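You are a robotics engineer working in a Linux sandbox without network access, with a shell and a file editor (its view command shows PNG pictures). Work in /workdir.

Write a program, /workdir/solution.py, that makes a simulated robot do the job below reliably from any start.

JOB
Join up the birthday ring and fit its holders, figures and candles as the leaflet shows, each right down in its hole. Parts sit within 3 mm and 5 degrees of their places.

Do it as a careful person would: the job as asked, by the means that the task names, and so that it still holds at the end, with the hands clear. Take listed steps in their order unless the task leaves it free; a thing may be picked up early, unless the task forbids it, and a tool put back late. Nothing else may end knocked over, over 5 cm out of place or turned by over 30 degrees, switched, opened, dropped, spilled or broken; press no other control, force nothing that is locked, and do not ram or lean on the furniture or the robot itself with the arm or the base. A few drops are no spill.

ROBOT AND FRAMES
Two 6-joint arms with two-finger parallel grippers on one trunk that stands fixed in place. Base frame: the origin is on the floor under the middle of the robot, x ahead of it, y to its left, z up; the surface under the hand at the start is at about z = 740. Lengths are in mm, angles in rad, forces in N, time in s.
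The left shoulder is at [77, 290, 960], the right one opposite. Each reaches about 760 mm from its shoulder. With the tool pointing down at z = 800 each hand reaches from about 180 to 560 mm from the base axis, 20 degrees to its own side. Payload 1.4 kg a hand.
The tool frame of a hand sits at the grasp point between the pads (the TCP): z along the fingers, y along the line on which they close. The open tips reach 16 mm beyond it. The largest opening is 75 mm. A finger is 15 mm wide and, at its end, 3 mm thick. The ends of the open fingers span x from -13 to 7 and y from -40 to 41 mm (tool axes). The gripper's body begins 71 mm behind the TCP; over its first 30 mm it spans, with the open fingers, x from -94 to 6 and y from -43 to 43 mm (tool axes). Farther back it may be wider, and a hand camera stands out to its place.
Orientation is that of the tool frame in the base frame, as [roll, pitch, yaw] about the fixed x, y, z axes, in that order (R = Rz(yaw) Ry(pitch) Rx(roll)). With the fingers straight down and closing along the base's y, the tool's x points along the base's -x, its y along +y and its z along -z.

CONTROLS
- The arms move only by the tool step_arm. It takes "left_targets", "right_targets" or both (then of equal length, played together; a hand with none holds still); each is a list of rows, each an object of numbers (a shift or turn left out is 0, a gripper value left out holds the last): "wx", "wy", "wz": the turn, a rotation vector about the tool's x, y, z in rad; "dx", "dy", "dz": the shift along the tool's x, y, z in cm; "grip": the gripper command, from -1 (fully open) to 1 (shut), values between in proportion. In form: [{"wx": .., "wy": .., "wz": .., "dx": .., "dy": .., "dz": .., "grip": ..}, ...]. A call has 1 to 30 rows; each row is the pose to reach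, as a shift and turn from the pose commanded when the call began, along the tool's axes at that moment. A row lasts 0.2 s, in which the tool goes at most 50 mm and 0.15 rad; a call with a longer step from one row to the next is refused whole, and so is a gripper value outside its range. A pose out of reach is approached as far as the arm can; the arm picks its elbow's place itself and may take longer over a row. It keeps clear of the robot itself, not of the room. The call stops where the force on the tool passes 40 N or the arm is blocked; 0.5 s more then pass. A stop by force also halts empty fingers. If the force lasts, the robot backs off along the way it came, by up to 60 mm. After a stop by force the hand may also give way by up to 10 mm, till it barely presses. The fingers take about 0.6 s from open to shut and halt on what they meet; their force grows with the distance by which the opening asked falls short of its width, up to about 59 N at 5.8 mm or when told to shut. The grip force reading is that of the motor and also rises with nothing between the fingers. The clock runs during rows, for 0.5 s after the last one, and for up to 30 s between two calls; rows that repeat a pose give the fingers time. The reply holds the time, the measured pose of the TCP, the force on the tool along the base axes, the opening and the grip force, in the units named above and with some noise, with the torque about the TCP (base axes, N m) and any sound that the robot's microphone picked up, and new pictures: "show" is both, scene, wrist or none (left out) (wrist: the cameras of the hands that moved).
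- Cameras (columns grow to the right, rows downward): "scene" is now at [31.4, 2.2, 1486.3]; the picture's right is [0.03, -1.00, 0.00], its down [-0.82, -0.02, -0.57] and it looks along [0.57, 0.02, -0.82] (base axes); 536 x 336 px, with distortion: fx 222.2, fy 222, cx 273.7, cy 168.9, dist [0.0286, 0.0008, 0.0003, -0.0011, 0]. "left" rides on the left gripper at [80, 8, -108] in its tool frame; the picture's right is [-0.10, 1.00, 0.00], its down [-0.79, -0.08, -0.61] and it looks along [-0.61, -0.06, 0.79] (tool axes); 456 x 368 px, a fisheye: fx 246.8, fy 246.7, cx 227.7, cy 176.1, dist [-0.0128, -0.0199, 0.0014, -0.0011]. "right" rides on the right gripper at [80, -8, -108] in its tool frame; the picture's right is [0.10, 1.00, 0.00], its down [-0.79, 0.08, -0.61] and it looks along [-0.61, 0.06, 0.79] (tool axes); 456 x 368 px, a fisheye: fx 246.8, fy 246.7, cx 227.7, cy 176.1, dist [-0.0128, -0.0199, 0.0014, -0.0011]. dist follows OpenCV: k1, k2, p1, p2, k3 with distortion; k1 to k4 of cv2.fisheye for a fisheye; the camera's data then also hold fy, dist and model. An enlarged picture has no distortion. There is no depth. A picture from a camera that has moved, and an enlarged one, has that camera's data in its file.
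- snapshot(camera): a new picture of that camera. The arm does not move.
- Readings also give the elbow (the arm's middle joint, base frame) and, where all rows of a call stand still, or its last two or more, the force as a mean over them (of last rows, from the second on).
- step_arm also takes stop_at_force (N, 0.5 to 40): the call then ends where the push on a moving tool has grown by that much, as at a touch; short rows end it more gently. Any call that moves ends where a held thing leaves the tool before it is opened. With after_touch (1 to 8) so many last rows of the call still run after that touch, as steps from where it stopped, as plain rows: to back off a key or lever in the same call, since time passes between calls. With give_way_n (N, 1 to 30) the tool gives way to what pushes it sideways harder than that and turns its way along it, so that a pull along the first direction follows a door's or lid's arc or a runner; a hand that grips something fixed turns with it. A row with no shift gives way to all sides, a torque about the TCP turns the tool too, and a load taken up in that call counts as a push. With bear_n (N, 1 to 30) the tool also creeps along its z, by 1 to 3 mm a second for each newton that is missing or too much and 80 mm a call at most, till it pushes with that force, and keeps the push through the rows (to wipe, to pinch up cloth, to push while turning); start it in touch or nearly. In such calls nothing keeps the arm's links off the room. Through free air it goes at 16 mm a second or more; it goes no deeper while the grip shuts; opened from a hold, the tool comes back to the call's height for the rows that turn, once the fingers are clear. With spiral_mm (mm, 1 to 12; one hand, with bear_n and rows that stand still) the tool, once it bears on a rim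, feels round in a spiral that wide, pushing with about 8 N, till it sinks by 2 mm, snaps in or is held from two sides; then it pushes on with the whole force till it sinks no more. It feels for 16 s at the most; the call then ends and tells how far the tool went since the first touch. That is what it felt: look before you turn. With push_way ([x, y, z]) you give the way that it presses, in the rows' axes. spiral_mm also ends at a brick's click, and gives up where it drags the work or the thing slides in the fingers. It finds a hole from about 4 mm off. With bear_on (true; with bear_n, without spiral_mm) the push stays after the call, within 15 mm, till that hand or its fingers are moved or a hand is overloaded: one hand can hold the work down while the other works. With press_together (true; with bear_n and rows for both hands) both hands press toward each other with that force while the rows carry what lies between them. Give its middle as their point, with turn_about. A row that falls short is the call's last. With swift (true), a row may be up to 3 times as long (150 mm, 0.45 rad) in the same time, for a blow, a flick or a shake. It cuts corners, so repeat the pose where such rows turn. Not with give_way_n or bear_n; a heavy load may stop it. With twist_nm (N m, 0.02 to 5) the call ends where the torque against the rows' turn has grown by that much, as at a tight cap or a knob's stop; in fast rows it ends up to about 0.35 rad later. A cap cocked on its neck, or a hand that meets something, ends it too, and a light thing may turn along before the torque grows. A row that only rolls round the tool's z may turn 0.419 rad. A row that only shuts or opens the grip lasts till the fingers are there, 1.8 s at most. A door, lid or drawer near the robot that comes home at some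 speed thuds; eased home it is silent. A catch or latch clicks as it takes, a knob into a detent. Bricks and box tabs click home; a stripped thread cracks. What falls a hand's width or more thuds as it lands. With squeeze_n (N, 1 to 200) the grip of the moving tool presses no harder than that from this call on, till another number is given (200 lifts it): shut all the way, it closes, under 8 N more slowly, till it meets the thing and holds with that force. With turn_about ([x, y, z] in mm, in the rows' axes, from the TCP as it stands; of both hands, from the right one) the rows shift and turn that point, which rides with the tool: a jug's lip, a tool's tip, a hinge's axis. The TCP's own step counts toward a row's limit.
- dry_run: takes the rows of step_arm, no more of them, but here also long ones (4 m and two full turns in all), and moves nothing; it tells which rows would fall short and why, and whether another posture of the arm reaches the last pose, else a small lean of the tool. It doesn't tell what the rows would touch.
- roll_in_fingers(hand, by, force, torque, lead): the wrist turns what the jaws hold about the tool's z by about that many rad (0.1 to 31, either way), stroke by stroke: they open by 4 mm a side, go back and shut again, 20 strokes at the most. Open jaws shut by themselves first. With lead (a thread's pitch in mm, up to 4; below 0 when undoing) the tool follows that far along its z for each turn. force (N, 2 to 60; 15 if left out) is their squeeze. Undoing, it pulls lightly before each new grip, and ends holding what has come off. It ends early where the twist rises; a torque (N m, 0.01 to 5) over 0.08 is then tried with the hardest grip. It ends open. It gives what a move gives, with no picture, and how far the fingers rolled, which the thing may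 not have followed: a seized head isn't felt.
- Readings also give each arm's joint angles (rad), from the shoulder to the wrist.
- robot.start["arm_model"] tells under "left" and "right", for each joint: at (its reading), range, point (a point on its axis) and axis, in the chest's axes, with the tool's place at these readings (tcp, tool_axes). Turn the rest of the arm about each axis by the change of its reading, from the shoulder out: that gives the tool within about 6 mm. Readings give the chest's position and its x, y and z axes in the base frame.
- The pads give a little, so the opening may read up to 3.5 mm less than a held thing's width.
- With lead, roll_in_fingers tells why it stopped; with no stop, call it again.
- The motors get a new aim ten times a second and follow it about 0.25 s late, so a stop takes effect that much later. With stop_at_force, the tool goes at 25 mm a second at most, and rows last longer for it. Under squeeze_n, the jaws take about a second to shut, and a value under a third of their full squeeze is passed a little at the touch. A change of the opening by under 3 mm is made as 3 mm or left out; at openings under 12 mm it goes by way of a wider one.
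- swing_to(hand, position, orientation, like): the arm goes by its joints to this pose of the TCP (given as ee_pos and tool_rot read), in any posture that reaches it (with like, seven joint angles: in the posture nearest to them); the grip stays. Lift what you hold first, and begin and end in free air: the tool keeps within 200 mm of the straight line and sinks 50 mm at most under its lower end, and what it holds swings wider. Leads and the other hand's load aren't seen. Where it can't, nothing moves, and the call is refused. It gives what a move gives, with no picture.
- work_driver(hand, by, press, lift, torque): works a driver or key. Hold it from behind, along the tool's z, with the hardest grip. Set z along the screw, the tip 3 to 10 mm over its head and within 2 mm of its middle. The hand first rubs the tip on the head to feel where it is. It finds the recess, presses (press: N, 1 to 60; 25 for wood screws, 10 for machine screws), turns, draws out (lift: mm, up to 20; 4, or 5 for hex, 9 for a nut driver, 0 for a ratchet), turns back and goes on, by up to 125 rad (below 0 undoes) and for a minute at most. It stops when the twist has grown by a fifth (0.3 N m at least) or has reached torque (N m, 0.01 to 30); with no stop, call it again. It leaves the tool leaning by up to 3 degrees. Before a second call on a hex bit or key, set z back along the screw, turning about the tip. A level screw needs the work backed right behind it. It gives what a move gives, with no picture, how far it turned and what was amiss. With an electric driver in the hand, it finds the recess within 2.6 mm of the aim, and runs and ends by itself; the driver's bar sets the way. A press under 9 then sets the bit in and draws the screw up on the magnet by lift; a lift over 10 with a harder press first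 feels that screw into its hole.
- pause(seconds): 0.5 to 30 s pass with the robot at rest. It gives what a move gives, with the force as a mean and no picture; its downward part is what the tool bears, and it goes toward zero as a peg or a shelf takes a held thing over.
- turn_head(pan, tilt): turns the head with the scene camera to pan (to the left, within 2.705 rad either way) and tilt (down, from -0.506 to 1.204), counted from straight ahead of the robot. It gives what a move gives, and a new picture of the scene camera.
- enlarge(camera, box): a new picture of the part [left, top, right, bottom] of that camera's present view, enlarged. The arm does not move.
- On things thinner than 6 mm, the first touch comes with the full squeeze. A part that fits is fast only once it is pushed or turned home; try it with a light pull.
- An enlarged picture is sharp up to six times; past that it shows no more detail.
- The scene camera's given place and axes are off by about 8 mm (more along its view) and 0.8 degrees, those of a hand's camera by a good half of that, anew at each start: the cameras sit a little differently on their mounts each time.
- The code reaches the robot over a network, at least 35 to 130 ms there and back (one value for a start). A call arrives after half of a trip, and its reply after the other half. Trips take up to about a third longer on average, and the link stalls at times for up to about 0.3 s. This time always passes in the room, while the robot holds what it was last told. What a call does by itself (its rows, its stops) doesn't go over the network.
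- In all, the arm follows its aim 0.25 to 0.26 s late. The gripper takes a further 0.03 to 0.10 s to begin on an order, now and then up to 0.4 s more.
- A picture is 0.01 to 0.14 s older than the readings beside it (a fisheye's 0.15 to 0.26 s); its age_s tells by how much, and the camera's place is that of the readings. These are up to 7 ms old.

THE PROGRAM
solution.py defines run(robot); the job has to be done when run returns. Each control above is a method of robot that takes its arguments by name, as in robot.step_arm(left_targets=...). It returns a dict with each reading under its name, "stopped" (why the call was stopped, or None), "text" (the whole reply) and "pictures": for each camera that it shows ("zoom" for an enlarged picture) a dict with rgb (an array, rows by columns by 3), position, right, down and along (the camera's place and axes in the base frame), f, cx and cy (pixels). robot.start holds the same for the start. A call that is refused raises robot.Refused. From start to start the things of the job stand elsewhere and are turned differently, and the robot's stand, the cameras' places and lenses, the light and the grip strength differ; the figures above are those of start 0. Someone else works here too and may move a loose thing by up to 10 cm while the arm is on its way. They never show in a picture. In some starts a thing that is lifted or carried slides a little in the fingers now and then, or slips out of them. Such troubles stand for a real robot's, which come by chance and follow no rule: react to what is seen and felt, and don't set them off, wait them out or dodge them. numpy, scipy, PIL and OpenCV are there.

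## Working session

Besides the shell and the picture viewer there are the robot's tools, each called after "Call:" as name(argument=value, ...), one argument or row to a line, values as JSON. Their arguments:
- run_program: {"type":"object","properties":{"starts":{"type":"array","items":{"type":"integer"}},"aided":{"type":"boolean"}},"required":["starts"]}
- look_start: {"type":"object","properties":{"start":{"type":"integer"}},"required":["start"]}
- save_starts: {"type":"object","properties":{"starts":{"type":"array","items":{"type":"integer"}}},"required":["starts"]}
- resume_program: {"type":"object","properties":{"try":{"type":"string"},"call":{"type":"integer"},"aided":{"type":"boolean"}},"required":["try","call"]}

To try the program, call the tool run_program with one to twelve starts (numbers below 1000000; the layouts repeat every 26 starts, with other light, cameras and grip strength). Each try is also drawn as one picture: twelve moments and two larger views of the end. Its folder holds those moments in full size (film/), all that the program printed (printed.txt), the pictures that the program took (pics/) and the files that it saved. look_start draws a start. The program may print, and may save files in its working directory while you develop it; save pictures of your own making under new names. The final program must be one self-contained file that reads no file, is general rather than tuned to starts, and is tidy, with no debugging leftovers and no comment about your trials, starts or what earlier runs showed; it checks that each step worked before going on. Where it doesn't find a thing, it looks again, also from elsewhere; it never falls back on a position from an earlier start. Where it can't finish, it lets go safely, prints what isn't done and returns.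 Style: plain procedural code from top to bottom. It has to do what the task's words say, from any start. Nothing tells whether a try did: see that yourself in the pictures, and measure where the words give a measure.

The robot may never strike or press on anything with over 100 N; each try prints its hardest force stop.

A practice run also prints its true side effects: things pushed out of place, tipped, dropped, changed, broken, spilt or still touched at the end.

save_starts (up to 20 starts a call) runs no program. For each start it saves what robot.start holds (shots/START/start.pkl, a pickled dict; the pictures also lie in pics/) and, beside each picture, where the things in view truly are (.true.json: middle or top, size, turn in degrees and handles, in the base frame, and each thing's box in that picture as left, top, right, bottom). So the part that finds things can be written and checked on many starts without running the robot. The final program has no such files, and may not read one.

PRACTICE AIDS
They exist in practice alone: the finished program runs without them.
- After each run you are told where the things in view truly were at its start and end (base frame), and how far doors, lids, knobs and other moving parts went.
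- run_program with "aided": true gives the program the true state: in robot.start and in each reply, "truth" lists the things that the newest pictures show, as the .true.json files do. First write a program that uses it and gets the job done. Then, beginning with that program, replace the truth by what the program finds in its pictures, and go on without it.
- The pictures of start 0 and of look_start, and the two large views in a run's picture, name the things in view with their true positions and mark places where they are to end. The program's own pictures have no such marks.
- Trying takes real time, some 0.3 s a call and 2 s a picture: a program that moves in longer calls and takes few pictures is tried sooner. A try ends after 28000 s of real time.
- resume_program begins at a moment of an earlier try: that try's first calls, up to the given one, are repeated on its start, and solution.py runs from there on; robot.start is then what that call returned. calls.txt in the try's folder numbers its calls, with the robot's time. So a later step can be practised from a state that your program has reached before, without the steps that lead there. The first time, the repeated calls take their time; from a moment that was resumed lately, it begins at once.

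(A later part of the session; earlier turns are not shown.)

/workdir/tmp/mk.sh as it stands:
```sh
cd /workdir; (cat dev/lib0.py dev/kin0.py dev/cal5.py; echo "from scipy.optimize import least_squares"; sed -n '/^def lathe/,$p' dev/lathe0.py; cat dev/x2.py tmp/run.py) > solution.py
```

```bash
cd /workdir; cat src/p1*.py
```

```text
# ---------------------------------------------------------------- seeing
# A view is a pinhole picture: image, f, centre (pixels) and pose (x right, y down, z ahead).

RAY_STEPS = np.r_[1:30:1.0, 30:150:3.0]


def project(view, points):
    local = apply(inverse(view["pose"]), points)
    return view["centre"] + view["f"] * local[..., :2] / np.maximum(local[..., 2:], 1)


def on_level(view, pixels, height):
    """Where the rays of pixels meet the level at that height."""
    plane = (np.asarray(pixels, float) - view["centre"]) / view["f"]
    rays = np.concatenate([plane, np.ones_like(plane[..., :1])], -1) @ view["pose"][:3, :3].T
    eye = view["pose"][:3, 3]
    return eye + rays * (height - eye[2]) / np.minimum(rays[..., 2:], -0.05)


def in_picture(view, pixels, border=3):
    return ((pixels >= border) & (pixels < np.array(view["image"].shape[1::-1]) - 1 - border)).all(-1)


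def pixels_per_mm(view, point):
    return view["f"] / max(apply(inverse(view["pose"]), point)[2], 30)


def sample(image, pixels):
    pixels = pixels.astype(np.float32)
    return cv2.remap(image, pixels[..., 0], pixels[..., 1], cv2.INTER_LINEAR, borderMode=cv2.BORDER_REPLICATE)


def turned_edges(kind, eye, step):
    """Points and directions of a turned part's contours and creases, seen from eye in its own frame."""
    profile = SHAPES[kind]["profile"]
    sides = np.diff(profile, axis=0)
    normals = unit(sides)[:, ::-1] * (1, -1)
    sway = normals[:, 0] * np.hypot(eye[0], eye[1])
    facing = normals[:, 1] * (eye[2] - profile[:-1, 1]) - normals[:, 0] * profile[:-1, 0]
    rows = []
    for i, side in enumerate(sides):
        if sway[i] > abs(facing[i]):
            count = max(1, round(np.linalg.norm(side) / step))
            line = profile[i] + side * ((np.arange(count) + 0.5) / count)[:, None]
            for angle in np.arccos(-facing[i] / sway[i]) * np.array([-1, 1]):
                rows.append(np.c_[line, np.tile((angle, side[0], 0, side[1]), (count, 1))])
        if i:
            count = max(4, round(2 * np.pi * profile[i, 0] / step))
            angles = (np.arange(count) + 0.5) * 2 * np.pi / count
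            below, above = (sway[j] * np.cos(angles) + facing[j] > 0 for j in (i - 1, i))
            convex = sides[i - 1] @ normals[i] > 0
            angles = angles[(below != above) & convex | below & above & (i in CREASES.get(kind, ()))]
            rows.append(np.c_[np.tile(profile[i], (len(angles), 1)), angles, np.tile((0, 1, 0), (len(angles), 1))])
    r, z, angle, out, around, up = np.vstack(rows).T
    c, s = np.cos(angle + np.arctan2(eye[1], eye[0])), np.sin(angle + np.arctan2(eye[1], eye[0]))
    return np.c_[r * c, r * s, z], unit(np.c_[out * c - around * s, out * s + around * c, up])


def flat_edges(kind, eye, step):
    """Points and directions of a flat part's upper edges and of the lower ones that face the eye."""
    shape = SHAPES[kind]
    rows = []
    for i, loop in enumerate(shape["loops"]):
        line, way = along_loop(loop, step)
        rows.append(np.c_[line, np.full(len(line), shape["height"]), way])
        if i == 0:
            front = ((eye[:2] - line) * way[:, ::-1] * (1, -1)).sum(1) > 0.2 * eye[2]
            rows.append(np.c_[line, np.zeros(len(line)), way][front])
    rows = np.vstack(rows)
    return rows[:, :3], np.c_[rows[:, 3:], np.zeros(len(rows))]


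def unhidden(points, eye, things, gripper=None):
    """Which points the eye sees past the things and past the gripper (tool pose, opening)."""
    rays = unit(eye - points)
    steps = np.minimum(RAY_STEPS, np.linalg.norm(eye - points, axis=1)[:, None] - 15)
    path = points[:, None] + rays[:, None] * steps[..., None]
    seen = np.ones(len(points), bool)
    for thing in things:
        offset = middle(thing["kind"], thing["pose"]) - points
        near = seen & (np.linalg.norm(np.cross(offset, rays), axis=1) < SHAPES[thing["kind"]]["reach"] + 2)
        if near.any():
            seen[near] = distance(thing["kind"], thing["pose"], path[near]).min(1) > thing.get("halo", -0.35)
    if gripper is not None and seen.any():
        depths = np.minimum(np.arange(60, 190, 2.5), np.linalg.norm(eye - points[seen], axis=1)[:, None] - 1)
        seen[seen] = gripper_distance(*gripper, eye - rays[seen][:, None] * depths[..., None]).min(1) > 1.5
    return seen


def outline(view, kind, pose, others=(), spacing=3.0):
    """The edges of a thing that show in the view, in the thing's own frame."""
    eye = view["pose"][:3, 3]
    step = max(0.5, spacing / pixels_per_mm(view, middle(kind, pose)))
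    edges = turned_edges if kind in PROFILES else flat_edges
    points, ways = edges(kind, apply(inverse(pose), eye), step)
    inside = in_picture(view, project(view, apply(pose, points)), -40)
    points, ways = points[inside], ways[inside]
    seen = unhidden(apply(pose, points), eye, [{"kind": kind, "pose": pose}, *others], view.get("gripper"))
    return points[seen], ways[seen]


def edge_pixels(view, pose, points, ways):
    pixels = project(view, apply(pose, points))
    tangents = unit(project(view, apply(pose, points + 0.1 * ways)) - pixels)
    return pixels, tangents[:, ::-1] * (-1, 1)


def nearest_edges(image, pixels, normals, span):
    """For each pixel: how far along its normal the best edge lies, and how strong it is."""
    offsets = np.arange(-span - 1, span + 1.01, 0.5)
    line = pixels[:, None] + offsets[:, None] * normals[:, None]
    across = normals[:, None, ::-1] * (1, -1)
    strips = [sample(image, line + side * across) for side in (-1, 0, 1)]
    strip = sum(strips) / 3
    slope = np.linalg.norm(strip[:, 2:] - strip[:, :-2], axis=2)
    sideways = np.linalg.norm(strips[0] - strips[2], axis=2)[:, 1:-1] / 2
    peak = (slope[:, 1:-1] >= slope[:, :-2]) & (slope[:, 1:-1] >= slope[:, 2:])
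    strength = np.maximum(slope - 1.5 * sideways, 0)[:, 1:-1] * peak
    best = (np.sqrt(strength) * np.exp(-(offsets[2:-2] / span) ** 2)).argmax(1)
    rows = np.arange(len(best))
    a, b, c = (slope[rows, best + k] for k in range(3))
    return offsets[best + 2] + 0.25 * np.clip((a - c) / np.minimum(a - 2 * b + c, -1e-6), -2, 2), strength[rows, best]


def fit_edges(view, pose, points, ways, prior, covariance, spans):
    """Moves a pose till its edges lie on the picture's. Gives pose, information and share of edges found."""
    stiffness = np.linalg.inv(covariance)
    information, found = np.zeros((6, 6)), 0.0
    for span in spans:
        pixels, normals = edge_pixels(view, pose, points, ways)
        inside = in_picture(view, pixels)
        if inside.sum() < 12:
            return pose, information, 0.0
        pixels, normals, local = pixels[inside], normals[inside], points[inside]
        offsets, strength = nearest_edges(view["image"], pixels, normals, span)
        targets = pixels + offsets[:, None] * normals
        noise = max(0.35, 0.09 * pixels_per_mm(view, apply(pose, local.mean(0))))
        for _ in range(3):
            world = apply(pose, local)
            seen = apply(inverse(view["pose"]), world)
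            plane = seen[:, :2] / seen[:, 2:]
            errors = ((targets - view["centre"] - view["f"] * plane) * normals).sum(1)
            pull = (np.c_[normals, -(normals * plane).sum(1)] * view["f"] / seen[:, 2:]) @ view["pose"][:3, :3].T
            jacobian = np.c_[np.cross(world - pose[:3, 3], pull), pull]
            weights = strength / (strength + 5) / (1 + (errors / max(1.5 * noise, span / 4)) ** 2)
            weights *= min(1, 60 / len(local)) / noise ** 2
            information = jacobian.T @ (jacobian * weights[:, None])
            wish = jacobian.T @ (weights * errors) + stiffness @ between(pose, prior)
            pose = nudge(pose, np.linalg.solve(information + stiffness, wish))
        found = np.mean(np.minimum(strength / 5, 1) * (np.abs(errors) < max(1.0, 2.5 * noise)))
    return pose, information, found


def edge_maps(view, scale):
    """The picture's edges, shrunk by scale, in twelve layers by direction."""
    if scale not in view.setdefault("maps", {}):
        image = cv2.GaussianBlur(view["image"], (0, 0), 0.5 * scale)[::scale, ::scale]
        gx, gy = cv2.Sobel(image, -1, 1, 0) / 8, cv2.Sobel(image, -1, 0, 1) / 8
        xx, xy, yy = (gx * gx).sum(2), (gx * gy).sum(2), (gy * gy).sum(2)
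        power = xx + yy + 1e-6
        strength = power / (power + 25)
        view["maps"][scale] = np.array([
            cv2.GaussianBlur((((np.cos(a) ** 2 * xx + np.sin(2 * a) * xy + np.sin(a) ** 2 * yy) / power) ** 6
                              * strength).astype(np.float32), (0, 0), 0.8) for a in np.arange(12) * np.pi / 12])
    return view["maps"][scale]


def slide(maps, layers, pixels, reach):
    """The mean of the maps under a pattern of pixels, for every shift of it within reach."""
    total = np.zeros((2 * reach + 1, 2 * reach + 1), np.float32)
    height, width = maps.shape[1:]
    for layer, (u, v) in zip(layers, np.rint(pixels).astype(int) - reach):
        left, top = max(u, 0), max(v, 0)
        right, bottom = min(u + 2 * reach + 1, width), min(v + 2 * reach + 1, height)
        if left < right and top < bottom:
            total[top - v:bottom - v, left - u:right - u] += maps[layer, top:bottom, left:right]
    return total / max(len(pixels), 1)


def best_shifts(view, pixels, normals, reach, count, tint=None):
    """The shifts within reach (pixels) at which a pattern of edges, and of tinted spots, matches best."""
    scale = int(np.clip(np.ptp(pixels, axis=0).max() / 70, 1, 4))
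    layers = np.rint(np.arctan2(normals[:, 1], normals[:, 0]) / np.pi * 12).astype(int) % 12
    cells = int(reach / scale) + 1
    every = len(pixels) // 150 + 1
    scores = slide(edge_maps(view, scale), layers[::every], pixels[::every] / scale, cells)
    if tint is not None:
        mask, spots = tint
        scores *= 0.3 + slide(mask[None, ::scale, ::scale], [0] * len(spots), spots / scale, cells)
    v, u = np.nonzero(scores >= cv2.dilate(scores, np.ones((5, 5))))
    order = np.argsort(-scores[v, u])[:count]
    return [(scores[v[i], u[i]], (np.array([u[i], v[i]]) - cells) * scale) for i in order]


def shifted_in_view(view, kind, pose, pixels, covariance):
    """The likeliest shift of a thing that moves its image by so many pixels."""
    centre = middle(kind, pose)
    slope = (project(view, centre + np.eye(3)) - project(view, centre)).T
    room = covariance[3:, 3:]
    return shift(*room @ slope.T @ np.linalg.solve(slope @ room @ slope.T, pixels)) @ pose


def refine(view, kind, pose, prior, covariance, others=(), span=6):
    """Fits a thing that is already near its image. Gives pose, information and share of edges found."""
    for spans in (np.geomspace(span, 4, 2 + int(span / 5)), (3, 2, 2)):
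        points, ways = outline(view, kind, pose, others)
        pose, information, found = fit_edges(view, pose, points, ways, prior, covariance, spans)
    return pose, information, found


def measure(view, kind, prior, covariance, others=(), reach=10.0):
    """Seeks a thing within reach (mm) of its prior pose. Gives pose, information and share of edges found."""
    points, ways = outline(view, kind, prior, others)
    inside = in_picture(view, project(view, apply(prior, points)))
    if inside.sum() < 12:
        return prior, np.zeros((6, 6)), 0.0
    points, ways = points[inside], ways[inside]
    centre = apply(prior, points.mean(0))
    scale, ray = pixels_per_mm(view, centre), unit(centre - view["pose"][:3, 3])
    depth = 0.7 * np.sqrt(ray @ covariance[3:, 3:] @ ray)
    starts = []
    for guess in (shift(*way * depth * ray) @ prior for way in ((0, -1, 1) if depth > 2 else (0,))):
        starts += [(score, shifted_in_view(view, kind, guess, offset, covariance))
                   for score, offset in best_shifts(view, *edge_pixels(view, guess, points, ways), reach * scale, 3)]
    fits = []
    for _, start in sorted(starts, key=lambda start: -start[0])[:4]:
        for span in (np.clip(2 * scale, 4, 12), np.clip(6 * scale, 8, 20)):
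            fits.append(refine(view, kind, start, prior, covariance, others, span))
            if fits[-1][2] > 0.85:
                return fits[-1]
    return max(fits, key=lambda fit: fit[2])


def mosaic(views, f=1000.0):
    """Joins views that share one eye and direction, evening out their exposures."""
    spans = [(np.array([(0, 0), view["image"].shape[1::-1]]) - view["centre"]) / view["f"] * f for view in views]
    low, high = np.min(spans, (0, 1)), np.max(spans, (0, 1))
    size = tuple((high - low).astype(int))
    image = np.zeros(size[::-1] + (3,), np.float32)
    depth = np.zeros(size[::-1], np.float32)
    for view in views:
        zoom = f / view["f"]
        warp = np.c_[np.eye(2) * zoom, -low - zoom * view["centre"]]
        tile = cv2.warpAffine(view["image"], warp, size, flags=cv2.INTER_CUBIC, borderMode=cv2.BORDER_REPLICATE)
        inner = cv2.erode(cv2.warpAffine(np.full(view["image"].shape[:2], 255, np.uint8), warp, size) // 255,
                          np.ones((5, 5)), borderValue=0)
        weight = np.minimum(cv2.distanceTransform(inner, cv2.DIST_L2, 3), 12) * view["f"] ** 4 / f ** 4
        shared = (weight > 0) & (depth > 0) & (tile.max(2) < 220)
        if shared.sum() > 200:
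            tile *= np.median(image[shared] / (tile[shared] + 0.5), axis=0)
        depth += weight
        image += (tile - image) * (weight / np.maximum(depth, 1e-9))[..., None]
    return {"image": image, "f": f, "centre": -low, "pose": views[0]["pose"]}
```

```bash
cd /workdir; cat src/p2*.py
```

```text
# ---------------------------------------------------------------- finding things
# A thing is a dict: kind, pose, and the pose's covariance as "error".

# Least and greatest hue, least saturation, and least brightness relative to the picture's median.
TINTS = {"blue": (180, 235, 0.2, 0.6), "orange": (24, 66, 0.2, 1.15), "pink": (280, 368, 0.05, 1.15),
         "toadstool": (345, 371, 0.4, 0.4), "fir": (90, 160, 0.25, 0.2), "pear": (40, 66, 0.45, 0.6),
         "candle": (28, 64, 0.2, 0.6), "holder": (27, 72, 0.15, 0.4), "board": (4, 27, 0.24, 0.4)}
# The heights between which a turned part shows its tint.
TINTED = {"toadstool": (38, 55), "fir": (20, 58), "pear": (15, 48), "candle": (24, 74), "holder": (0, 25)}
# Heights at which a part's lowest point can come to rest.
LEVELS = np.r_[TABLE_Z, BOARD_Z + np.array([0, 8, 11.7, 15.6, 20])]
# The share of a thing's edges that has to show.
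GOOD_MATCH = 0.55


def tint_mask(view, kind):
    if "hsv" not in view:
        view["hsv"] = cv2.cvtColor(np.maximum(view["image"], 0), cv2.COLOR_RGB2HSV)
        view["hsv"][..., 2] /= np.median(view["hsv"][..., 2][view["hsv"][..., 2] > 1])
    hue, saturation, value = np.moveaxis(view["hsv"], -1, 0)
    low, high, pale, dark = TINTS[kind]
    mask = ((hue - low) % 360 < high - low) & (saturation > pale) & (value > dark)
    if kind == "pink":
        mask |= (saturation < 0.13) & (value > 1.35)
    return mask.astype(np.float32)


def tint_spots(kind):
    if kind in TINTED:
        skin, (low, high) = SHAPES[kind]["skin"], TINTED[kind]
        return skin[(skin[:, 2] >= low) & (skin[:, 2] <= high)][::5] * (0.8, 0.8, 1)
    return np.vstack([np.c_[arc((0, 0), radius, -55, 55, 10), np.full(10, RING_HEIGHT)] for radius in (73, 107)])


def quality(view, mask, kind, pose, found, others):
    """How well edges and tint bear out a fitted pose, from 0 to 1."""
    spots = apply(pose, tint_spots(kind))
    spots = spots[unhidden(spots, view["pose"][:3, 3], others) & in_picture(view, project(view, spots))]
    if len(spots) < 3:
        return 0.0
    return found * min(1.0, 0.4 + sample(mask, project(view, spots)[None]).mean())


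def on_board(points):
    """Points in the board's frame, and their distance from its rim (below 0 inside)."""
    local = apply(inverse(state["board"]), points)
    return local, (np.abs(local[..., :2]) - state["board size"] / 2).max(-1)


def ground_gap(points):
    """Signed distance of points from the table and the board."""
    points = np.asarray(points, float)
    return np.minimum(points[..., 2] - TABLE_Z, np.maximum(on_board(points)[1], points[..., 2] - BOARD_Z))


def thing_gap(points, things):
    """Signed distance of points from the nearest of the things; far things are left out."""
    gap = np.full(len(points), 50.0)
    for thing in things:
        near = np.linalg.norm(points - middle(thing["kind"], thing["pose"]), axis=1) < SHAPES[thing["kind"]]["reach"] + 25
        if near.any():
            gap[near] = np.minimum(gap[near], distance(thing["kind"], thing["pose"], points[near]))
    return gap


def skin_of(thing):
    return apply(thing["pose"], SHAPES[thing["kind"]]["skin"])


def settled(view, kind, pose, others):
    """Slides a pose along the line of sight to the lowest level at which it is clear of all else."""
    eye, centre = view["pose"][:3, 3], middle(kind, pose)
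    for level in LEVELS:
        moved = shift(*(eye - centre) * (level - lowest(kind, pose)) / (eye[2] - centre[2])) @ pose
        skin = apply(moved, SHAPES[kind]["skin"])
        if min(ground_gap(skin).min(), thing_gap(skin, others).min()) > -2.2:
            return moved
    return None


def search_spots(view, mask, kind, known):
    """Points that cover the tinted patches near the board which no small known part explains."""
    shape = SHAPES[kind]
    scale = view["f"] / (view["pose"][2, 3] - BOARD_Z)
    cell = int(scale * (12 if kind in PROFILES else 24))
    share = cv2.blur(mask, (cell // 2, cell // 2))[::cell // 2, ::cell // 2]
    v, u = np.nonzero(share > 0.5)
    pixels = np.c_[u, v][np.argsort(-share[v, u], kind="stable")] * (cell // 2)
    points = on_level(view, pixels, BOARD_Z + (15 if kind in PROFILES else shape["height"]))
    local, outside = on_board(points)
    wanted = (outside < 200) & (local[:, 0] < state["board size"][0] / 2 + shape["reach"])
    wanted &= local[:, 0] > -state["board size"][0] / 2 - 50
    small = [dict(thing, halo=2.5) for thing in known if thing["kind"] in PROFILES]
    pixels = pixels[wanted][unhidden(points[wanted], view["pose"][:3, 3], small)]
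    spots = []
    for pixel in pixels:
        if all(np.abs(pixel - spot).max() > cell for spot in spots):
            spots.append(pixel)
    return spots, 1.3 * cell


def search(view, kind, tilts, known):
    """Seeks a kind anywhere in the view, resting at one of the tilts. Gives (quality, pose), best first.

    After failures it asks for a better match, lest they came from a false sighting.
    """
    shape = SHAPES[kind]
    mask = tint_mask(view, kind)
    spots, reach = search_spots(view, mask, kind, known)
    if kind in PROFILES and any(tilts):
        view = dict(view, image=np.dstack([view["image"], 120 * cv2.GaussianBlur(mask, (0, 0), 1)]), maps={})
    turns = np.arange(0, 360, min(420 / shape["reach"], 15))
    attitudes = [resting_pose(kind, (0, 0, BOARD_Z), tilt, yaw) for tilt in tilts
                 for yaw in ([0] if kind in PROFILES and tilt % 180 == 0 else turns)]
    hits = []
    for spot in spots:
        tried = []
        for attitude in attitudes:
            anchor = apply(attitude, tint_spots(kind).mean(0))
            pose = shift(*on_level(view, spot, anchor[2]) - anchor) @ attitude
            if kind in PROFILES:
                points, ways = outline(view, kind, pose, spacing=2.0)
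            else:
                points, ways = flat_edges(kind, apply(inverse(pose), view["pose"][:3, 3]), 8.0)
            if len(points) > 12:
                tint = mask, project(view, apply(pose, tint_spots(kind)))
                tried += [(score, offset, pose) for score, offset
                          in best_shifts(view, *edge_pixels(view, pose, points, ways), reach, 1, tint)]
        hits += sorted(tried, key=lambda hit: -hit[0])[:3 if kind in PIECES else 5]
    results = []
    for _, offset, pose in sorted(hits, key=lambda hit: -hit[0])[:12 + 5 * COUNTS[kind]]:
        error = spread(*((8, 6, 8, 12) if kind in PIECES else (1, 3, 8, 1) if lean(pose) < 1 else (8, 12, 8, 1)))
        pose = shifted_in_view(view, kind, pose, offset, spread(1, 1, 1, 0.01))
        if kind in PROFILES:
            pose = settled(view, kind, pose, [thing for thing in known if thing["kind"] not in PROFILES])
        if pose is not None:
            pose, _, found = refine(view, kind, pose, pose, error, known, 5)
            if kind in PIECES and 0.4 < found < 0.9:
                pose, _, found = refine(view, kind, pose, pose, error, known, 8)
            results.append((quality(view, mask, kind, pose, found, known), pose))
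    least = GOOD_MATCH + (0.1 if kind in PIECES else 0.03 * min(len(state["failed tools"]), 4))
    return sorted((result for result in results if result[0] > least), key=lambda result: -result[0])


def lies_flat(kind, pose):
    return kind in PIECES and lean(pose) < 3 and abs(middle(kind, pose)[2] - BOARD_Z - RING_HEIGHT / 2) < 5


def laid_flat(kind, pose):
    return resting_pose(kind, (*middle(kind, pose)[:2], BOARD_Z), 0, bearing(pose[:3, 0]))


def sighted(view, kind, pose):
    """A thing as one view places it: less sure along the line of sight than across it."""
    ray = unit(middle(kind, pose) - view["pose"][:3, 3])
    if lies_flat(kind, pose):
        pose = shift(*ray * (BOARD_Z + RING_HEIGHT / 2 - middle(kind, pose)[2]) / ray[2]) @ pose
        return {"kind": kind, "pose": laid_flat(kind, pose), "error": spread(0.05, 0.4, 1, 0.1)}
    error = spread(1.5 if lean(pose) < 8 or kind in PIECES else 8, 1 if kind in PIECES else 8, 1, 1)
    error[3:, 3:] += 4 * np.outer(ray, ray)
    return {"kind": kind, "pose": pose, "error": error}


def of_kind(kind, things=None):
    return [thing for thing in (state["things"] if things is None else things) if thing["kind"] == kind]


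def is_new(kind, pose, things):
    """Whether a pose is not just another sight of one of the things."""
    apart = [np.linalg.norm(middle(kind, pose) - middle(kind, thing["pose"])) for thing in of_kind(kind, things)]
    return all(gap > (11 if kind == "candle" else 20) for gap in apart)


def confirm(view, kind, pose, others):
    """The thing, if the view shows one at about that pose."""
    error = spread(3, 2, 4, 3) if kind in PIECES else spread(1.5 if lean(pose) < 8 else 6, 6, 3, 0.5)
    pose, _, found = measure(view, kind, pose, error, others, 5)
    if quality(view, tint_mask(view, kind), kind, pose, found, others) < GOOD_MATCH:
        return None
    return sighted(view, kind, pose)


def seats(kind, things=None):
    """Where the leaflet puts parts of this kind, given where the parts that take them are."""
    if kind in PIECES:
        return [blue["pose"] @ turn("z", 120 * PIECES.index(kind)) for blue in of_kind("blue", things)]
    if kind == "candle":
        holders = [holder for holder in of_kind("holder", things) if is_seated(holder, things)]
        return [holder["pose"] @ shift(0, 0, 25 - PEG_LENGTH[kind]) for holder in holders]
    depth = shift(RING_RADIUS, 0, RING_HEIGHT - PEG_LENGTH[kind])
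    return [piece["pose"] @ turn("z", angle) @ depth for name in PIECES for piece in of_kind(name, things)
            for angle in ((-40, 40) if kind == "holder" else (0,) * (FIGURE_OF[name] == kind))]


def joint_errors(pose, other, ends=(-60, 60)):
    """How far a piece's knob and socket lie from where they would lie at the other pose."""
    points = [apply(turn("z", end), (RING_RADIUS, 10.45, RING_HEIGHT / 2)) for end in ends]
    return apply(pose, points) - apply(other, points)


def sits_at(kind, pose, seat):
    if kind in PIECES:
        errors = joint_errors(pose, seat)
        return np.linalg.norm(errors[:, :2], axis=1).max() < 12 and np.abs(errors[:, 2]).max() < 5
    error = pose[:3, 3] - seat[:3, 3]
    return np.hypot(error[0], error[1]) < 4 and abs(error[2]) < 5 and lean(inverse(seat) @ pose) < 9


def is_seated(thing, things=None):
    return any(sits_at(thing["kind"], thing["pose"], seat) for seat in seats(thing["kind"], things))


def place_in_rack(view, thing, others):
    """Measures a part anew if it stands in a rack or lies on one."""
    racks = [other for other in others if other["kind"] in RACKS]
    foot = thing["pose"][:3, 3]
    for hole in (rack["pose"] @ shift(0, y, 0) for rack in racks for y in RACKS[rack["kind"]]):
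        if np.linalg.norm(np.cross(hole[:3, 3] - foot, unit(view["pose"][:3, 3] - foot))) < 14 and lean(thing["pose"]) < 12:
            thing.update(confirm(view, thing["kind"], hole, others) or {})
    if thing_gap(skin_of(thing), racks).min() < -4:
        pose = settled(view, thing["kind"], thing["pose"], racks)
        thing["pose"] = thing["pose"] if pose is None else pose


def find_rack(view, kind, things):
    """A rack, sought under the parts that may stand in it. Gives a list that holds it, or an empty one."""
    family = ("candle",) if kind == "candle rack" else FIGURE_OF.values()
    feet = [thing["pose"][:2, 3] for thing in things if thing["kind"] in family and lean(thing["pose"]) < 12]
    poses = [frame(state["board"][:3, :3], (*foot, BOARD_Z)) @ shift(0, -y, 0) for foot in feet for y in RACKS[kind]]
    fits = [measure(view, kind, pose, spread(0.1, 2, 4, 0.1), things, 6) for pose in poses]
    pose, _, found = max(fits, key=lambda fit: fit[2], default=(None, None, 0))
    return [sighted(view, kind, pose)] if found > GOOD_MATCH else []


def take_stock(view, expected):
    """All things that the view shows: those expected first, then those in their seats, then the rest."""
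    things = [thing for thing in expected if thing["kind"] in RACKS or thing is state["held"]]
    for rank, (kind, count) in enumerate(COUNTS.items()):
        later = [thing for thing in expected if thing["kind"] in list(COUNTS)[rank + 1:]]
        for pose in [thing["pose"] for thing in of_kind(kind, expected)] + seats(kind, things + later):
            thing = is_new(kind, pose, things) and confirm(view, kind, pose, things + later)
            if thing and len(of_kind(kind, things)) < count and is_new(kind, thing["pose"], things):
                things.append(thing)
        tilts = RESTING_TILTS.get(kind, [0])
        for some in (tilts[:1], tilts[1:]):
            if some and len(of_kind(kind, things)) < count:
                for _, pose in search(view, kind, some, things):
                    if len(of_kind(kind, things)) < count and is_new(kind, pose, things):
                        things.append(sighted(view, kind, pose))
    for kind in RACKS:
        things += [] if of_kind(kind, things) else find_rack(view, kind, things)
    for thing in things:
        if thing["kind"] in PROFILES and thing is not state["held"]:
            place_in_rack(view, thing, [other for other in things if other is not thing])
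    return things


def find_board(view):
    """Sets the board's pose and size, and the stretch behind it where the leaflet stands."""
    grid = np.stack(np.meshgrid(np.arange(100, 800, 2.0), np.arange(-450, 900, 2.0), [BOARD_Z]), -1)[:, :, 0]
    brown = (sample(tint_mask(view, "board"), project(view, grid)) > 0.5).astype(np.uint8)
    brown = cv2.morphologyEx(brown, cv2.MORPH_OPEN, np.ones((11, 11)))
    rims = cv2.findContours(brown, cv2.RETR_EXTERNAL, cv2.CHAIN_APPROX_SIMPLE)[0]
    if not rims:
        return False
    rim = max(rims, key=cv2.contourArea)[:, 0]
    centre, size, angle = cv2.minAreaRect(grid[rim[:, 1], rim[:, 0], :2].astype(np.float32))
    state["board"] = shift(*centre, BOARD_Z) @ turn("z", (angle + 45) % 90 - 45)
    state["board size"] = np.sort(size) + 2.0
    behind = np.stack(np.meshgrid(state["board size"][0] / 2 + np.arange(30, 90, 2.0), np.arange(-500, 500, 5.0), [0]),
                      -1)[:, :, 0]
    hsv = sample(view["hsv"], project(view, apply(state["board"], behind)))
    white = behind[((hsv[..., 1] < 0.2) & (hsv[..., 2] > 1.3)).mean(1) > 0.3, 0, 1]
    state["leaflet"] = (white.min() - 10, white.max() + 10) if len(white) else (-500, 500)
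    return True


def head_correction(view, pieces):
    """The correction of the head camera's pose that lays the pieces flat on the board."""
    sights = []
    for piece in pieces:
        pose = refine(view, piece["kind"], piece["pose"], piece["pose"], spread(10, 5, 30, 30))[0]
        sights.append(inverse(view["pose"]) @ pose @ shift(74, 0, 0))

    def errors(step):
        poses = [nudge(view["pose"], step) @ sight for sight in sights]
        flat = np.array([np.r_[pose[:2, 2] / 0.005, (pose[2, 3] - BOARD_Z) / 0.7] for pose in poses])
        return np.r_[step / np.r_[[0.014] * 3, 8, 8, 10], (flat / (1 + (flat ** 2).sum(1)[:, None] / soft) ** 0.4).ravel()]

    step = np.zeros(6)
    for soft in (3000, 100, 9):
        step = least_squares(errors, step, x_scale=[0.01] * 3 + [5] * 3).x
    return nudge(view["pose"], step) @ inverse(view["pose"])
```

```bash
cd /workdir; cat dev/mock.py tmp/mk2.sh dev/trace.py mk.sh dev/ed.py
```

```text
# mock.py TROUBLE layout... : logic-level simulator (no pictures; vision = truth + noise). Traces in tmp/mock/N/
import glob,pickle,sys,os,copy,time
SRC=''.join(open(f).read() for f in sorted(glob.glob('/workdir/src/p*.py')))
MOCK=r'''
rng=np.random.default_rng(SEED);EV=[]
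W=pickle.load(open(f'/workdir/tmp/mos/{LAYOUT}.world','rb'))
TT=[dict(kind=t['kind'],pose=t['pose'].copy()) for t in W['things']]
def ev(*a): EV.append(' '.join(map(str,a)));tprint('EVENT',*a)
def rnd(a,p): return nudge(np.eye(4),rng.normal(size=6)*np.r_[np.radians([a]*3),[p]*3])
def about(P,c,D): return shift(*c)@D@shift(*-c)@P
for t in TT:
    k=t['kind'];t['pose']=nudge(t['pose'],np.zeros(6))
    if k in PIECES and lean(t['pose'])<3: t['pose']=laid_flat(k,t['pose'])
    elif k in PROFILES:
        if lean(t['pose'])<10: t['pose']=shift(*t['pose'][:3,3])
        t['pose']=raised(t['pose'],LEVELS[abs(LEVELS-lowest(k,t['pose'])).argmin()]-lowest(k,t['pose']))
def wground(P):
    l=apply(inverse(W['board']),P);return np.where((abs(l[...,:2])<W['board size']/2).all(-1),BOARD_Z,TABLE_Z)
def tseats(k): return seats(k,TT)
def drop(t,far,tilts=None):
    k=t['kind'];c=middle(k,t['pose'])
    for i in range(300):
        p=c[:2]+rng.normal(size=2)*(far+i*.3);tl=RESTING_TILTS.get(k,[0]);tl=rng.choice(tl if tilts is None else tilts)
        P=resting_pose(k,(*p,0),tl,rng.uniform(0,360) if far else bearing(t['pose'][:3,0 if k in PIECES else 2]));s=apply(P,SHAPES[k]['skin']);P=raised(P,(wground(s)-s[:,2]).max())
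        if thing_gap(apply(P,SHAPES[k]['skin']),[o for o in TT if o is not t]).min()>0 and 220<p[0]<600 and -300<p[1]<680: break
    t['pose']=P
class Robot:
    class Refused(Exception): pass
    def __init__(s):
        s.t=0;s.a={};s.held=None;s.moved=False
        for h in SIDES:
            P=shift(310,130*SIDES[h],1000)@pointing(0,0)
            G=frame(Rotation.from_matrix([[-.1*SIDES[h],-.79,-.61],[1,-.08*SIDES[h],-.06*SIDES[h]],[0,-.61,.79]]).as_matrix(),(80,8*SIDES[h],-108))
            s.a[h]=dict(cmd=P,read=P,w=75.1,fit=USUAL_FIT+FIT_SPREAD*rng.normal(size=13)*.7,given=G,mount=G@rnd(.3,3));s.go(h,P)
        s.head=frame(Rotation.from_matrix([[.3,-.8,.53],[-.96,-.25,.16],[0,-.55,-.83]]).as_matrix(),(26,22,1490));s.headtrue=s.head@rnd(.1,3)
        s.start=s.reply()
    def reply(s,stopped=None,**k):
        r=dict(t=s.t,stopped=stopped,text='',**k)
        for h,a in s.a.items(): r.update({h+'_ee_pos':a['read'][:3,3].tolist(),h+'_tool_rot':Rotation.from_matrix(a['read'][:3,:3]).as_euler('xyz').tolist(),h+'_width':a['w'],h+'_contact_force':0})
        return r
    def go(s,h,P):
        a=s.a[h];q=np.clip(joint_angles(h,P),*JOINT_LIMITS)+np.array([0,.25,.2,0,0,0])+rng.normal(size=6)*.07
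        a['read']=joint_frames(h,q)[-1];a['true']=shift(*1.5*np.sin(q[:3]/25))@fitted_tool(h,q,a['fit'])
        if s.held and s.held[0]==h:
            _,t,G=s.held;k=t['kind'];P=a['true']@G;d=np.zeros(3);sk=apply(P,SHAPES[k]['skin']);d[2]=max(0,(wground(sk)-sk[:,2]).max())
            for S in tseats(k) if k!='blue' else []:
                b,up=offset_from0(k,P,S);dep=PEG_LENGTH.get(k,20)
                if b<12 and up<dep:
                    t['in']=t.get('in') or b<CAPTURE.get(k,1.1)
                    d[2]=max(d[2],(0 if t['in'] else dep)-up)
                    if t['in'] and k in PROFILES and b>.7: d[:2]=(S[:2,3]-P[:2,3])*(1-.7/b)
                    break
            else: t['in']=False
            a['true']=shift(*d)@a['true'];a['read']=shift(*d)@a['read'];t['pose']=a['true']@G
    def check(s,h):
        a=s.a[h];t=s.held[1] if s.held and s.held[0]==h else None;O=[o for o in TT if o is not t]
        pts=apply(a['true'],np.vstack([finger_skin(a['w']),BODY_SKIN]))
        if pts[:,2].min()>900 and t is None: return
        g=min((pts[:,2]-wground(pts)).min(),thing_gap(pts,O).min())
        if g<-1.5: ev('HIT gripper %.1f'%g,min(O,key=lambda o:thing_gap(pts,[o]).min())['kind'],a['true'][:3,3].round())
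        if t is not None:
            g=thing_gap(skin_of(t),O).min()
            if g<-3.5: ev('HIT held %.1f'%g,t['kind'],t['pose'][:3,3].round())
        o=s.a['left' if h=='right' else 'right']
        if np.linalg.norm(o['true'][:3,3]-a['true'][:3,3])<170: ev('HANDS near')
    def grip(s,h,g):
        a=s.a[h];w=(1-g)*37.5
        if w>a['w']:
            a['w']=w
            if s.held and s.held[0]==h:
                t=s.held[1];k=t['kind'];s.held=None
                if t.get('in'):
                    S=min(tseats(k),key=lambda S:offset_from0(k,t['pose'],S)[0]);t['pose']=about(S,middle(k,S),shift(*rng.normal(size=2)*.3,0));t['in']=False
                else:
                    sk=skin_of(t);up=(sk[:,2]-wground(sk)).min();tl=min(RESTING_TILTS.get(k,[0]),key=lambda x:abs(x-lean(t['pose'])))
                    if up>4 or abs(tl-lean(t['pose']))>12: ev('BAD RELEASE',k,'%.1f'%up,int(lean(t['pose'])));drop(t,15)
                    else: drop(t,0,[tl])
            return
        for t in TT:
            if t['kind'] in RACKS or w>5: continue
            ys=np.arange(-a['w']/2,a['w']/2,.25);G=np.array([[(x,y,z) for y in ys] for x in (-6,-3,0,3,6) for z in (15.5,13,10,6,2)])
            ins=(distance(t['kind'],t['pose'],apply(a['true'],G))<0).any(0)
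            if ins.any():
                lo,hi=ys[ins].min(),ys[ins].max();a['w']=hi-lo-.7;s.held=(h,t,rnd(.2,.2)@shift(0,-(lo+hi)/2,0)@inverse(a['true'])@t['pose']);t['in']=True;return
        a['w']=w
    def step_arm(s,left_targets=None,right_targets=None,squeeze_n=None):
        h='left' if left_targets else 'right';rows=left_targets or right_targets;a=s.a[h];C=last=a['cmd'];chk=C;assert len(rows)<=30
        Ps=[C@nudge(np.eye(4),np.array([r.get(k,0) for k in('wx','wy','wz','dx','dy','dz')])*(1,1,1,10,10,10)) for r in rows]
        for P,Q in zip([C]+Ps,Ps):
            d=between(P,Q)
            if np.linalg.norm(d[:3])>.15 or np.linalg.norm(d[3:])>50: ev('REFUSED',d.round(2));raise s.Refused('step too long')
        for r,P in zip(rows,Ps):
            s.t+=.2;a['cmd']=P;far=np.linalg.norm(P[:3,3]-chk[:3,3])>8
            if 'grip' in r: s.grip(h,r['grip']);s.t+=1;continue
            s.go(h,P)
            if far or r is rows[-1]: s.check(h);chk=P
            if far and s.held and s.held[0]==h and not s.held[1].get('in') and rng.random()<TROUBLE*.012:
                t=s.held[1]
                if rng.random()<.4:
                    s.held=None;a['w']=.3;drop(t,20);ev('slip',t['kind'],t['pose'][:3,3].round(),int(lean(t['pose'])));a['cmd']=a['read'];return s.reply('the thing left the tool')
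                s.held=(h,t,shift(0,0,2)@about(s.held[2],np.array([0,0,10.]),turn('y',rng.normal()*5)));ev('slide',t['kind'])
            if far and not s.held and rng.random()<TROUBLE*.002:
                t=rng.choice([t for t in TT if t['kind'] not in RACKS+('blue',) and not is_seated(t,TT)] or [None]) if False else None
                L=[t for t in TT if t['kind'] not in (*RACKS,'blue') and not is_seated(t,TT) and np.linalg.norm(middle(t['kind'],t['pose'])-a['true'][:3,3])>150]
                if L: t=L[rng.integers(len(L))];drop(t,45,[0]);ev('moved',t['kind'])
        s.t+=.6;return s.reply()
    def swing_to(s,hand,position,orientation):
        s.a[hand]['cmd']=P=frame(Rotation.from_euler('xyz',orientation).as_matrix(),position);s.go(hand,P);return s.reply()
    def pic(s,h,f=246.8,c=(227.7,176.1)):
        P=s.a[h]['read']@s.a[h]['given'];return dict(rgb=np.zeros((456,456,3),np.uint8),f=f,cx=c[0],cy=c[1],right=P[:3,0],down=P[:3,1],along=P[:3,2],position=P[:3,3])
    def snapshot(s,camera): p=s.pic(camera);p['rgb']=p['rgb'][:368];return dict(pictures={camera:p})
    def enlarge(s,camera,box):
        b=(np.reshape(box,(2,2))-(227.7,176.1))/246.8;e=np.tan(np.clip(b,-1.3,1.3));f=456/(e[1]-e[0]).max()
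        return dict(pictures=dict(zoom=s.pic(camera,f,228-f*e.mean(0))))
CAPTURE=dict(holder=2.2,candle=1.6,orange=1.4,pink=1.6)
offset_from0=offset_from;R=Robot();state['reply']=R.start
def enlarged(camera,low,high):
    p=call('enlarge',camera=camera,box=np.r_[low,high].astype(int).tolist())['pictures']['zoom']
    return dict(image=p['rgb'],f=p['f'],centre=np.array([p['cx'],p['cy']]),pose=frame(np.transpose([p['right'],p['down'],p['along']]),p['position']),true=R.a[camera]['true']@R.a[camera]['mount'],bias=rng.normal(size=3))
def head_view(): R.t+=3;return dict(image=np.zeros((1007,1802,3),np.uint8),f=1000.,centre=np.array([1008.,331]),pose=R.head,true=R.headtrue)
def sights(view,kind):
    for t in of_kind(kind,TT):
        P=view['pose']@inverse(view['true'])@t['pose'];c=middle(kind,P);n=.25/pixels_per_mm(view,c)+.15
        if in_picture(view,project(view,apply(P,SHAPES[kind]['skin']))).mean()>(.15 if kind in PIECES else .5): yield about(P,c,rnd(n if kind in PIECES else 1.5*n,n))
def measure(view,kind,prior,cov,others=(),reach=10.):
    for P in sights(view,kind):
        if kind in PROFILES: P=spun(P,prior[:3,1])
        c=middle(kind,prior);d=middle(kind,P)-c;b=between(prior,P);ray=unit(c-view['pose'][:3,3])
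        if np.linalg.norm(np.cross(d,ray))<reach+2 and abs(d@ray)<30 and np.linalg.norm(b[:3])<(.15 if kind in PIECES else .45):
            I=np.diag(1/np.r_[np.radians([.2]*3),[.25]*3]**2)
            if kind in PROFILES: I[:3,:3]-=np.outer(P[:3,2],P[:3,2])*I[0,0]*.999
            return nudge(prior,b),I,.9
    return prior,np.zeros((6,6)),.3
def search(view,kind,tilts,known):
    return [(.9,P) for P in sights(view,kind) if (kind in PIECES or min(abs(lean(P)-x) for x in tilts)<15) and P[2,3]<850 and ('gripper' in view or lean(P)<15 or rng.random()>.25*TROUBLE)]
def quality(view,mask,kind,pose,found,others): return found
def tint_mask(view,kind): return None
def find_board(view): state.update({k:W[k] for k in('board','board size','leaflet')});return True
def head_correction(view,pieces): return shift(3,-2,0)@R.headtrue@inverse(R.head)
def fit_mount(hand,view): state[hand]['mount']=R.a[hand]['mount']@rnd(.05,.4);state[hand]['mount found']=.9;aim_view(hand,view)
'''
TRACE=open('/workdir/dev/trace.py').read().replace('def _dump(): pickle','def _dump(): 0 and pickle').replace('cv2.imencode(','0 and cv2.imencode(')
for L in sys.argv[2:]:
    d=f'/workdir/tmp/mock/{L}';os.makedirs(d,exist_ok=True);os.chdir(d);t0=time.time()
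    g=dict(LAYOUT=int(L)%26,SEED=int(L),TROUBLE=float(sys.argv[1]),pickle=pickle)
    exec(compile(SRC,'src','exec'),g);g['cv2'].setNumThreads(1);exec(compile(MOCK,'mock','exec'),g);exec(compile(TRACE,'trace','exec'),g)
    out=[];g['_print']=lambda *a,**k: print(*a,**k) if 'file' in k else out.append(' '.join(map(str,a)))
    g['run'](g['R'])
    TT=g['TT'];ok=sum(g['is_seated'](t,TT) for t in TT if t['kind'] not in g['RACKS'])
    import collections
    print(L,'OK' if ok==18 else f'FAIL {ok}','%.0fs'%(time.time()-t0),'|',' / '.join(out).replace('Taking stock again: ','')[:900],'|',dict(collections.Counter(' '.join(e.split()[:2]) for e in g['EV'])),flush=True)
#!/bin/bash
# mk2.sh TROUBLE seeds... : two processes
export OMP_NUM_THREADS=1 OPENBLAS_NUM_THREADS=1; cd /workdir; T=$1; shift
echo "$@" | tr ' ' '\n' | xargs -P2 -n1 timeout 300 python3 dev/mock.py $T 2>&1 | cut -c1-${W:-520}


# ================= development trace (never part of the final program)
import pickle, time, traceback
np.set_printoptions(precision=2, suppress=True, linewidth=200)
T0 = time.time()
TR = {"n": 0, "log": [], "out": open("trace.txt", "w"), "truth": None}
def tprint(*a):
    print("%6.1f" % state["reply"]["t"], *a, *([f"[real {time.time() - T0:.0f} cpu {time.process_time():.0f}]"] if str(a[0])[:4] in ("PICK", "SURV", "PLAC") else []), file=TR["out"], flush=True)
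def _wrap(name, after=None, before=None):
    fn = globals()[name]
    def w(*a, **k):
        b = before(*a, **k) if before else None
        r = fn(*a, **k)
        if after: after(r, b, *a, **k)
        return r
    globals()[name] = w
def _called(r, b, name, **k):
    TR["n"] += 1
    if r.get("truth"): TR["truth"] = r["truth"]
    TR["log"].append((TR["n"], name, {q: v for q, v in k.items() if not q.endswith("targets")}, {q: v for q, v in r.items() if q not in ("pictures", "text")}))
    if r.get("stopped"): tprint("STOPPED", name, r["stopped"])
    if "ound" in r.get("text", ""): tprint("SOUND", [l for l in r["text"].split("\n") if "ound" in l])
_wrap("call", _called)
def _slim(t): return {k: (v.copy() if hasattr(v, "copy") else v) for k, v in t.items() if k in ("kind", "pose", "error", "in hand")}
def _save_view(tag, view):
    v = {k: x for k, x in view.items() if k not in ("maps", "hsv", "image")}
    v["jpg"] = cv2.imencode(".jpg", np.clip(view["image"], 0, 255).astype(np.uint8), [1, 96])[1]
    v.update(things=[_slim(t) for t in state["things"]], n=TR["n"], tag=tag, truth=TR["truth"], world={k: state.get(k) for k in ("board", "board size", "leaflet")})
    TR.setdefault("views", []).append(v); return v
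def _hv(r, b, hand, *a): r["rec"] = _save_view(hand, r); r["rec"]["fits"] = []; r["rec"]["arm"] = {k: np.copy(x) for k, x in state[hand].items() if k != "lens"}
_wrap("hand_view", _hv)
def _measured(r, b, view, kind, prior, cov, others=(), reach=10.0):
    if "rec" in view:
        view["rec"]["fits"].append(dict(kind=kind, prior=prior, cov=cov, reach=reach, pose=r[0], found=r[2], info=r[1], cam=view["pose"], gripper=view["gripper"], others=[_slim(t) for t in others]))
        d = between(prior, r[0]); sd = np.sqrt(np.diag(np.linalg.inv(r[1] + np.linalg.inv(cov))))
        tprint(f"   #{TR['n']} see {kind} f={view['f']:.0f} found {r[2]:.2f} d", np.r_[np.degrees(d[:3]), d[3:]].round(1), "sd", np.r_[np.degrees(sd[:3]), sd[3:]].round(1))
_wrap("measure", _measured)
_wrap("head_view", lambda r, b: TR.update(head=r))
def _surveyed(r, b):
    _save_view("head", TR["head"]); tprint("SURVEY", len(state["things"]), "missing", missing_steps(), " ".join("%s(%d,%d,%d/%d)" % (t["kind"][:3], *t["pose"][:3, 3].round(), lean(t["pose"])) for t in state["things"] if not is_done(t) and t["kind"] not in RACKS)); _dump()
_wrap("survey", _surveyed)
_wrap("seek", lambda r, b, hand, point, kind: tprint("SEEK", hand, kind, point.round(), r, (state["things"][-1]["pose"][:3, 3].round(), int(lean(state["things"][-1]["pose"]))) if r else ""))
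_wrap("fit_mount", lambda r, b, hand, view: tprint("mount", hand, "%.2f" % state[hand]["mount found"], (between(state[hand]["given mount"], state[hand]["mount"]) * (57.3, 57.3, 57.3, 1, 1, 1)).round(2)))
_wrap("calibrate", lambda r, b, hand: tprint("CAL", hand, state[hand]["fit"]))
def _tl(T): return int(np.degrees(np.arctan2(-T[2, 0], -T[2, 2])))
_wrap("pick", lambda r, b, p: tprint("  picked" if state["held"] is not None else "  NOT PICKED", opening_of(p["hand"])), lambda p: tprint(f"PICK #{TR['n']}", p["thing"]["kind"], p["hand"], p["thing"]["pose"][:3, 3].round(), "tilt", _tl(p["tool"]), "cost %.1f" % p["cost"], "rest" * bool(p.get("rest"))))
_wrap("place", lambda r, b, p: (tprint("  placed; done:", is_done(p["thing"]), "off", np.round(offset_from(p["thing"]["kind"], p["thing"]["pose"], min(seats(p["thing"]["kind"]) or [p["goal"]], key=lambda s: np.linalg.norm(s[:3, 3] - p["goal"][:3, 3]))), 2), "lean %.1f" % lean(p["thing"]["pose"])), _dump()), lambda p: tprint(f"PLACE #{TR['n']}", p["thing"]["kind"], p["goal"][:3, 3].round(), "tilt", _tl(p["goal"] @ p["hold"]["grip"])))
def _off(r, b, kind, pose, goal):
    if state["held"] is not None: tprint("  offset beside %.2f above %.2f" % r, joint_errors(pose, goal).ravel().round(1) if kind in PIECES else (pose[:3, 3] - goal[:3, 3]).round(1), "tilt %.1f" % lean(inverse(goal) @ pose), "chord %.2f" % chord_error((pose if kind == "orange" else of_kind("orange")[0]["pose"]), of_kind("blue")[0]["pose"]) if kind in PIECES[1:] else "")
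_wrap("offset_from", _off)
_wrap("ease", lambda r, b, hand, tool, *a: tprint("  ease", (tool[:3, 3] - b[:3, 3]).round(1), "err", (true_tool(hand)[:3, 3] - tool[:3, 3]).round(1), "F", state["reply"][hand + "_contact_force"]), lambda hand, *a: true_tool(hand))
_wrap("travel", lambda r, b, hand, tool: tprint("  travel to", tool[:3, 3].round(), "err", (true_tool(hand)[:3, 3] - tool[:3, 3]).round(1)))
def _dump(): pickle.dump((TR["log"], TR.get("views", []), {h: {k: x for k, x in state[h].items() if k != "lens"} for h in SIDES}), open("trace.pkl", "wb"))
_print = print
def print(*a, **k):
    _print(*a, **k)
    if "file" not in k: tprint("!!", *a)
_run = run
def run(robot):
    try: _run(robot)
    except BaseException: print(traceback.format_exc()[-900:])
    _dump(); _print("t", state["reply"]["t"], "calls", TR["n"])
#!/bin/bash
# mk.sh dev [extra.py] | mk.sh final
cd /workdir
if [ "$1" = final ]; then cat src/p*.py > solution.py; else cat src/p*.py dev/trace.py $2 > solution.py; fi
python3 -c "import ast;ast.parse(open('solution.py').read())" && wc -l solution.py
def sub(p,*pairs):
    p='/workdir/'+(p if '/' in p else 'src/'+p);s=open(p).read()
    for a,b in zip(pairs[::2],pairs[1::2]):
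        assert s.count(a)==1,(s.count(a),a)
        s=s.replace(a,b)
    open(p,'w').write(s)
def func(p,name,new):
    """replace a top-level function"""
    import re
    p='/workdir/'+(p if '/' in p else 'src/'+p);s=open(p).read()
    m=re.search(r'^def '+name+r'\(.*?(?=\n\n\n|\Z)',s,re.S|re.M);assert m,name
    s=s[:m.start()]+new.strip('\n')+('\n' if m.end()==len(s) else '')+s[m.end():]
    open(p,'w').write(s.replace('\n\n\n\n\n\n','\n\n\n'))
```

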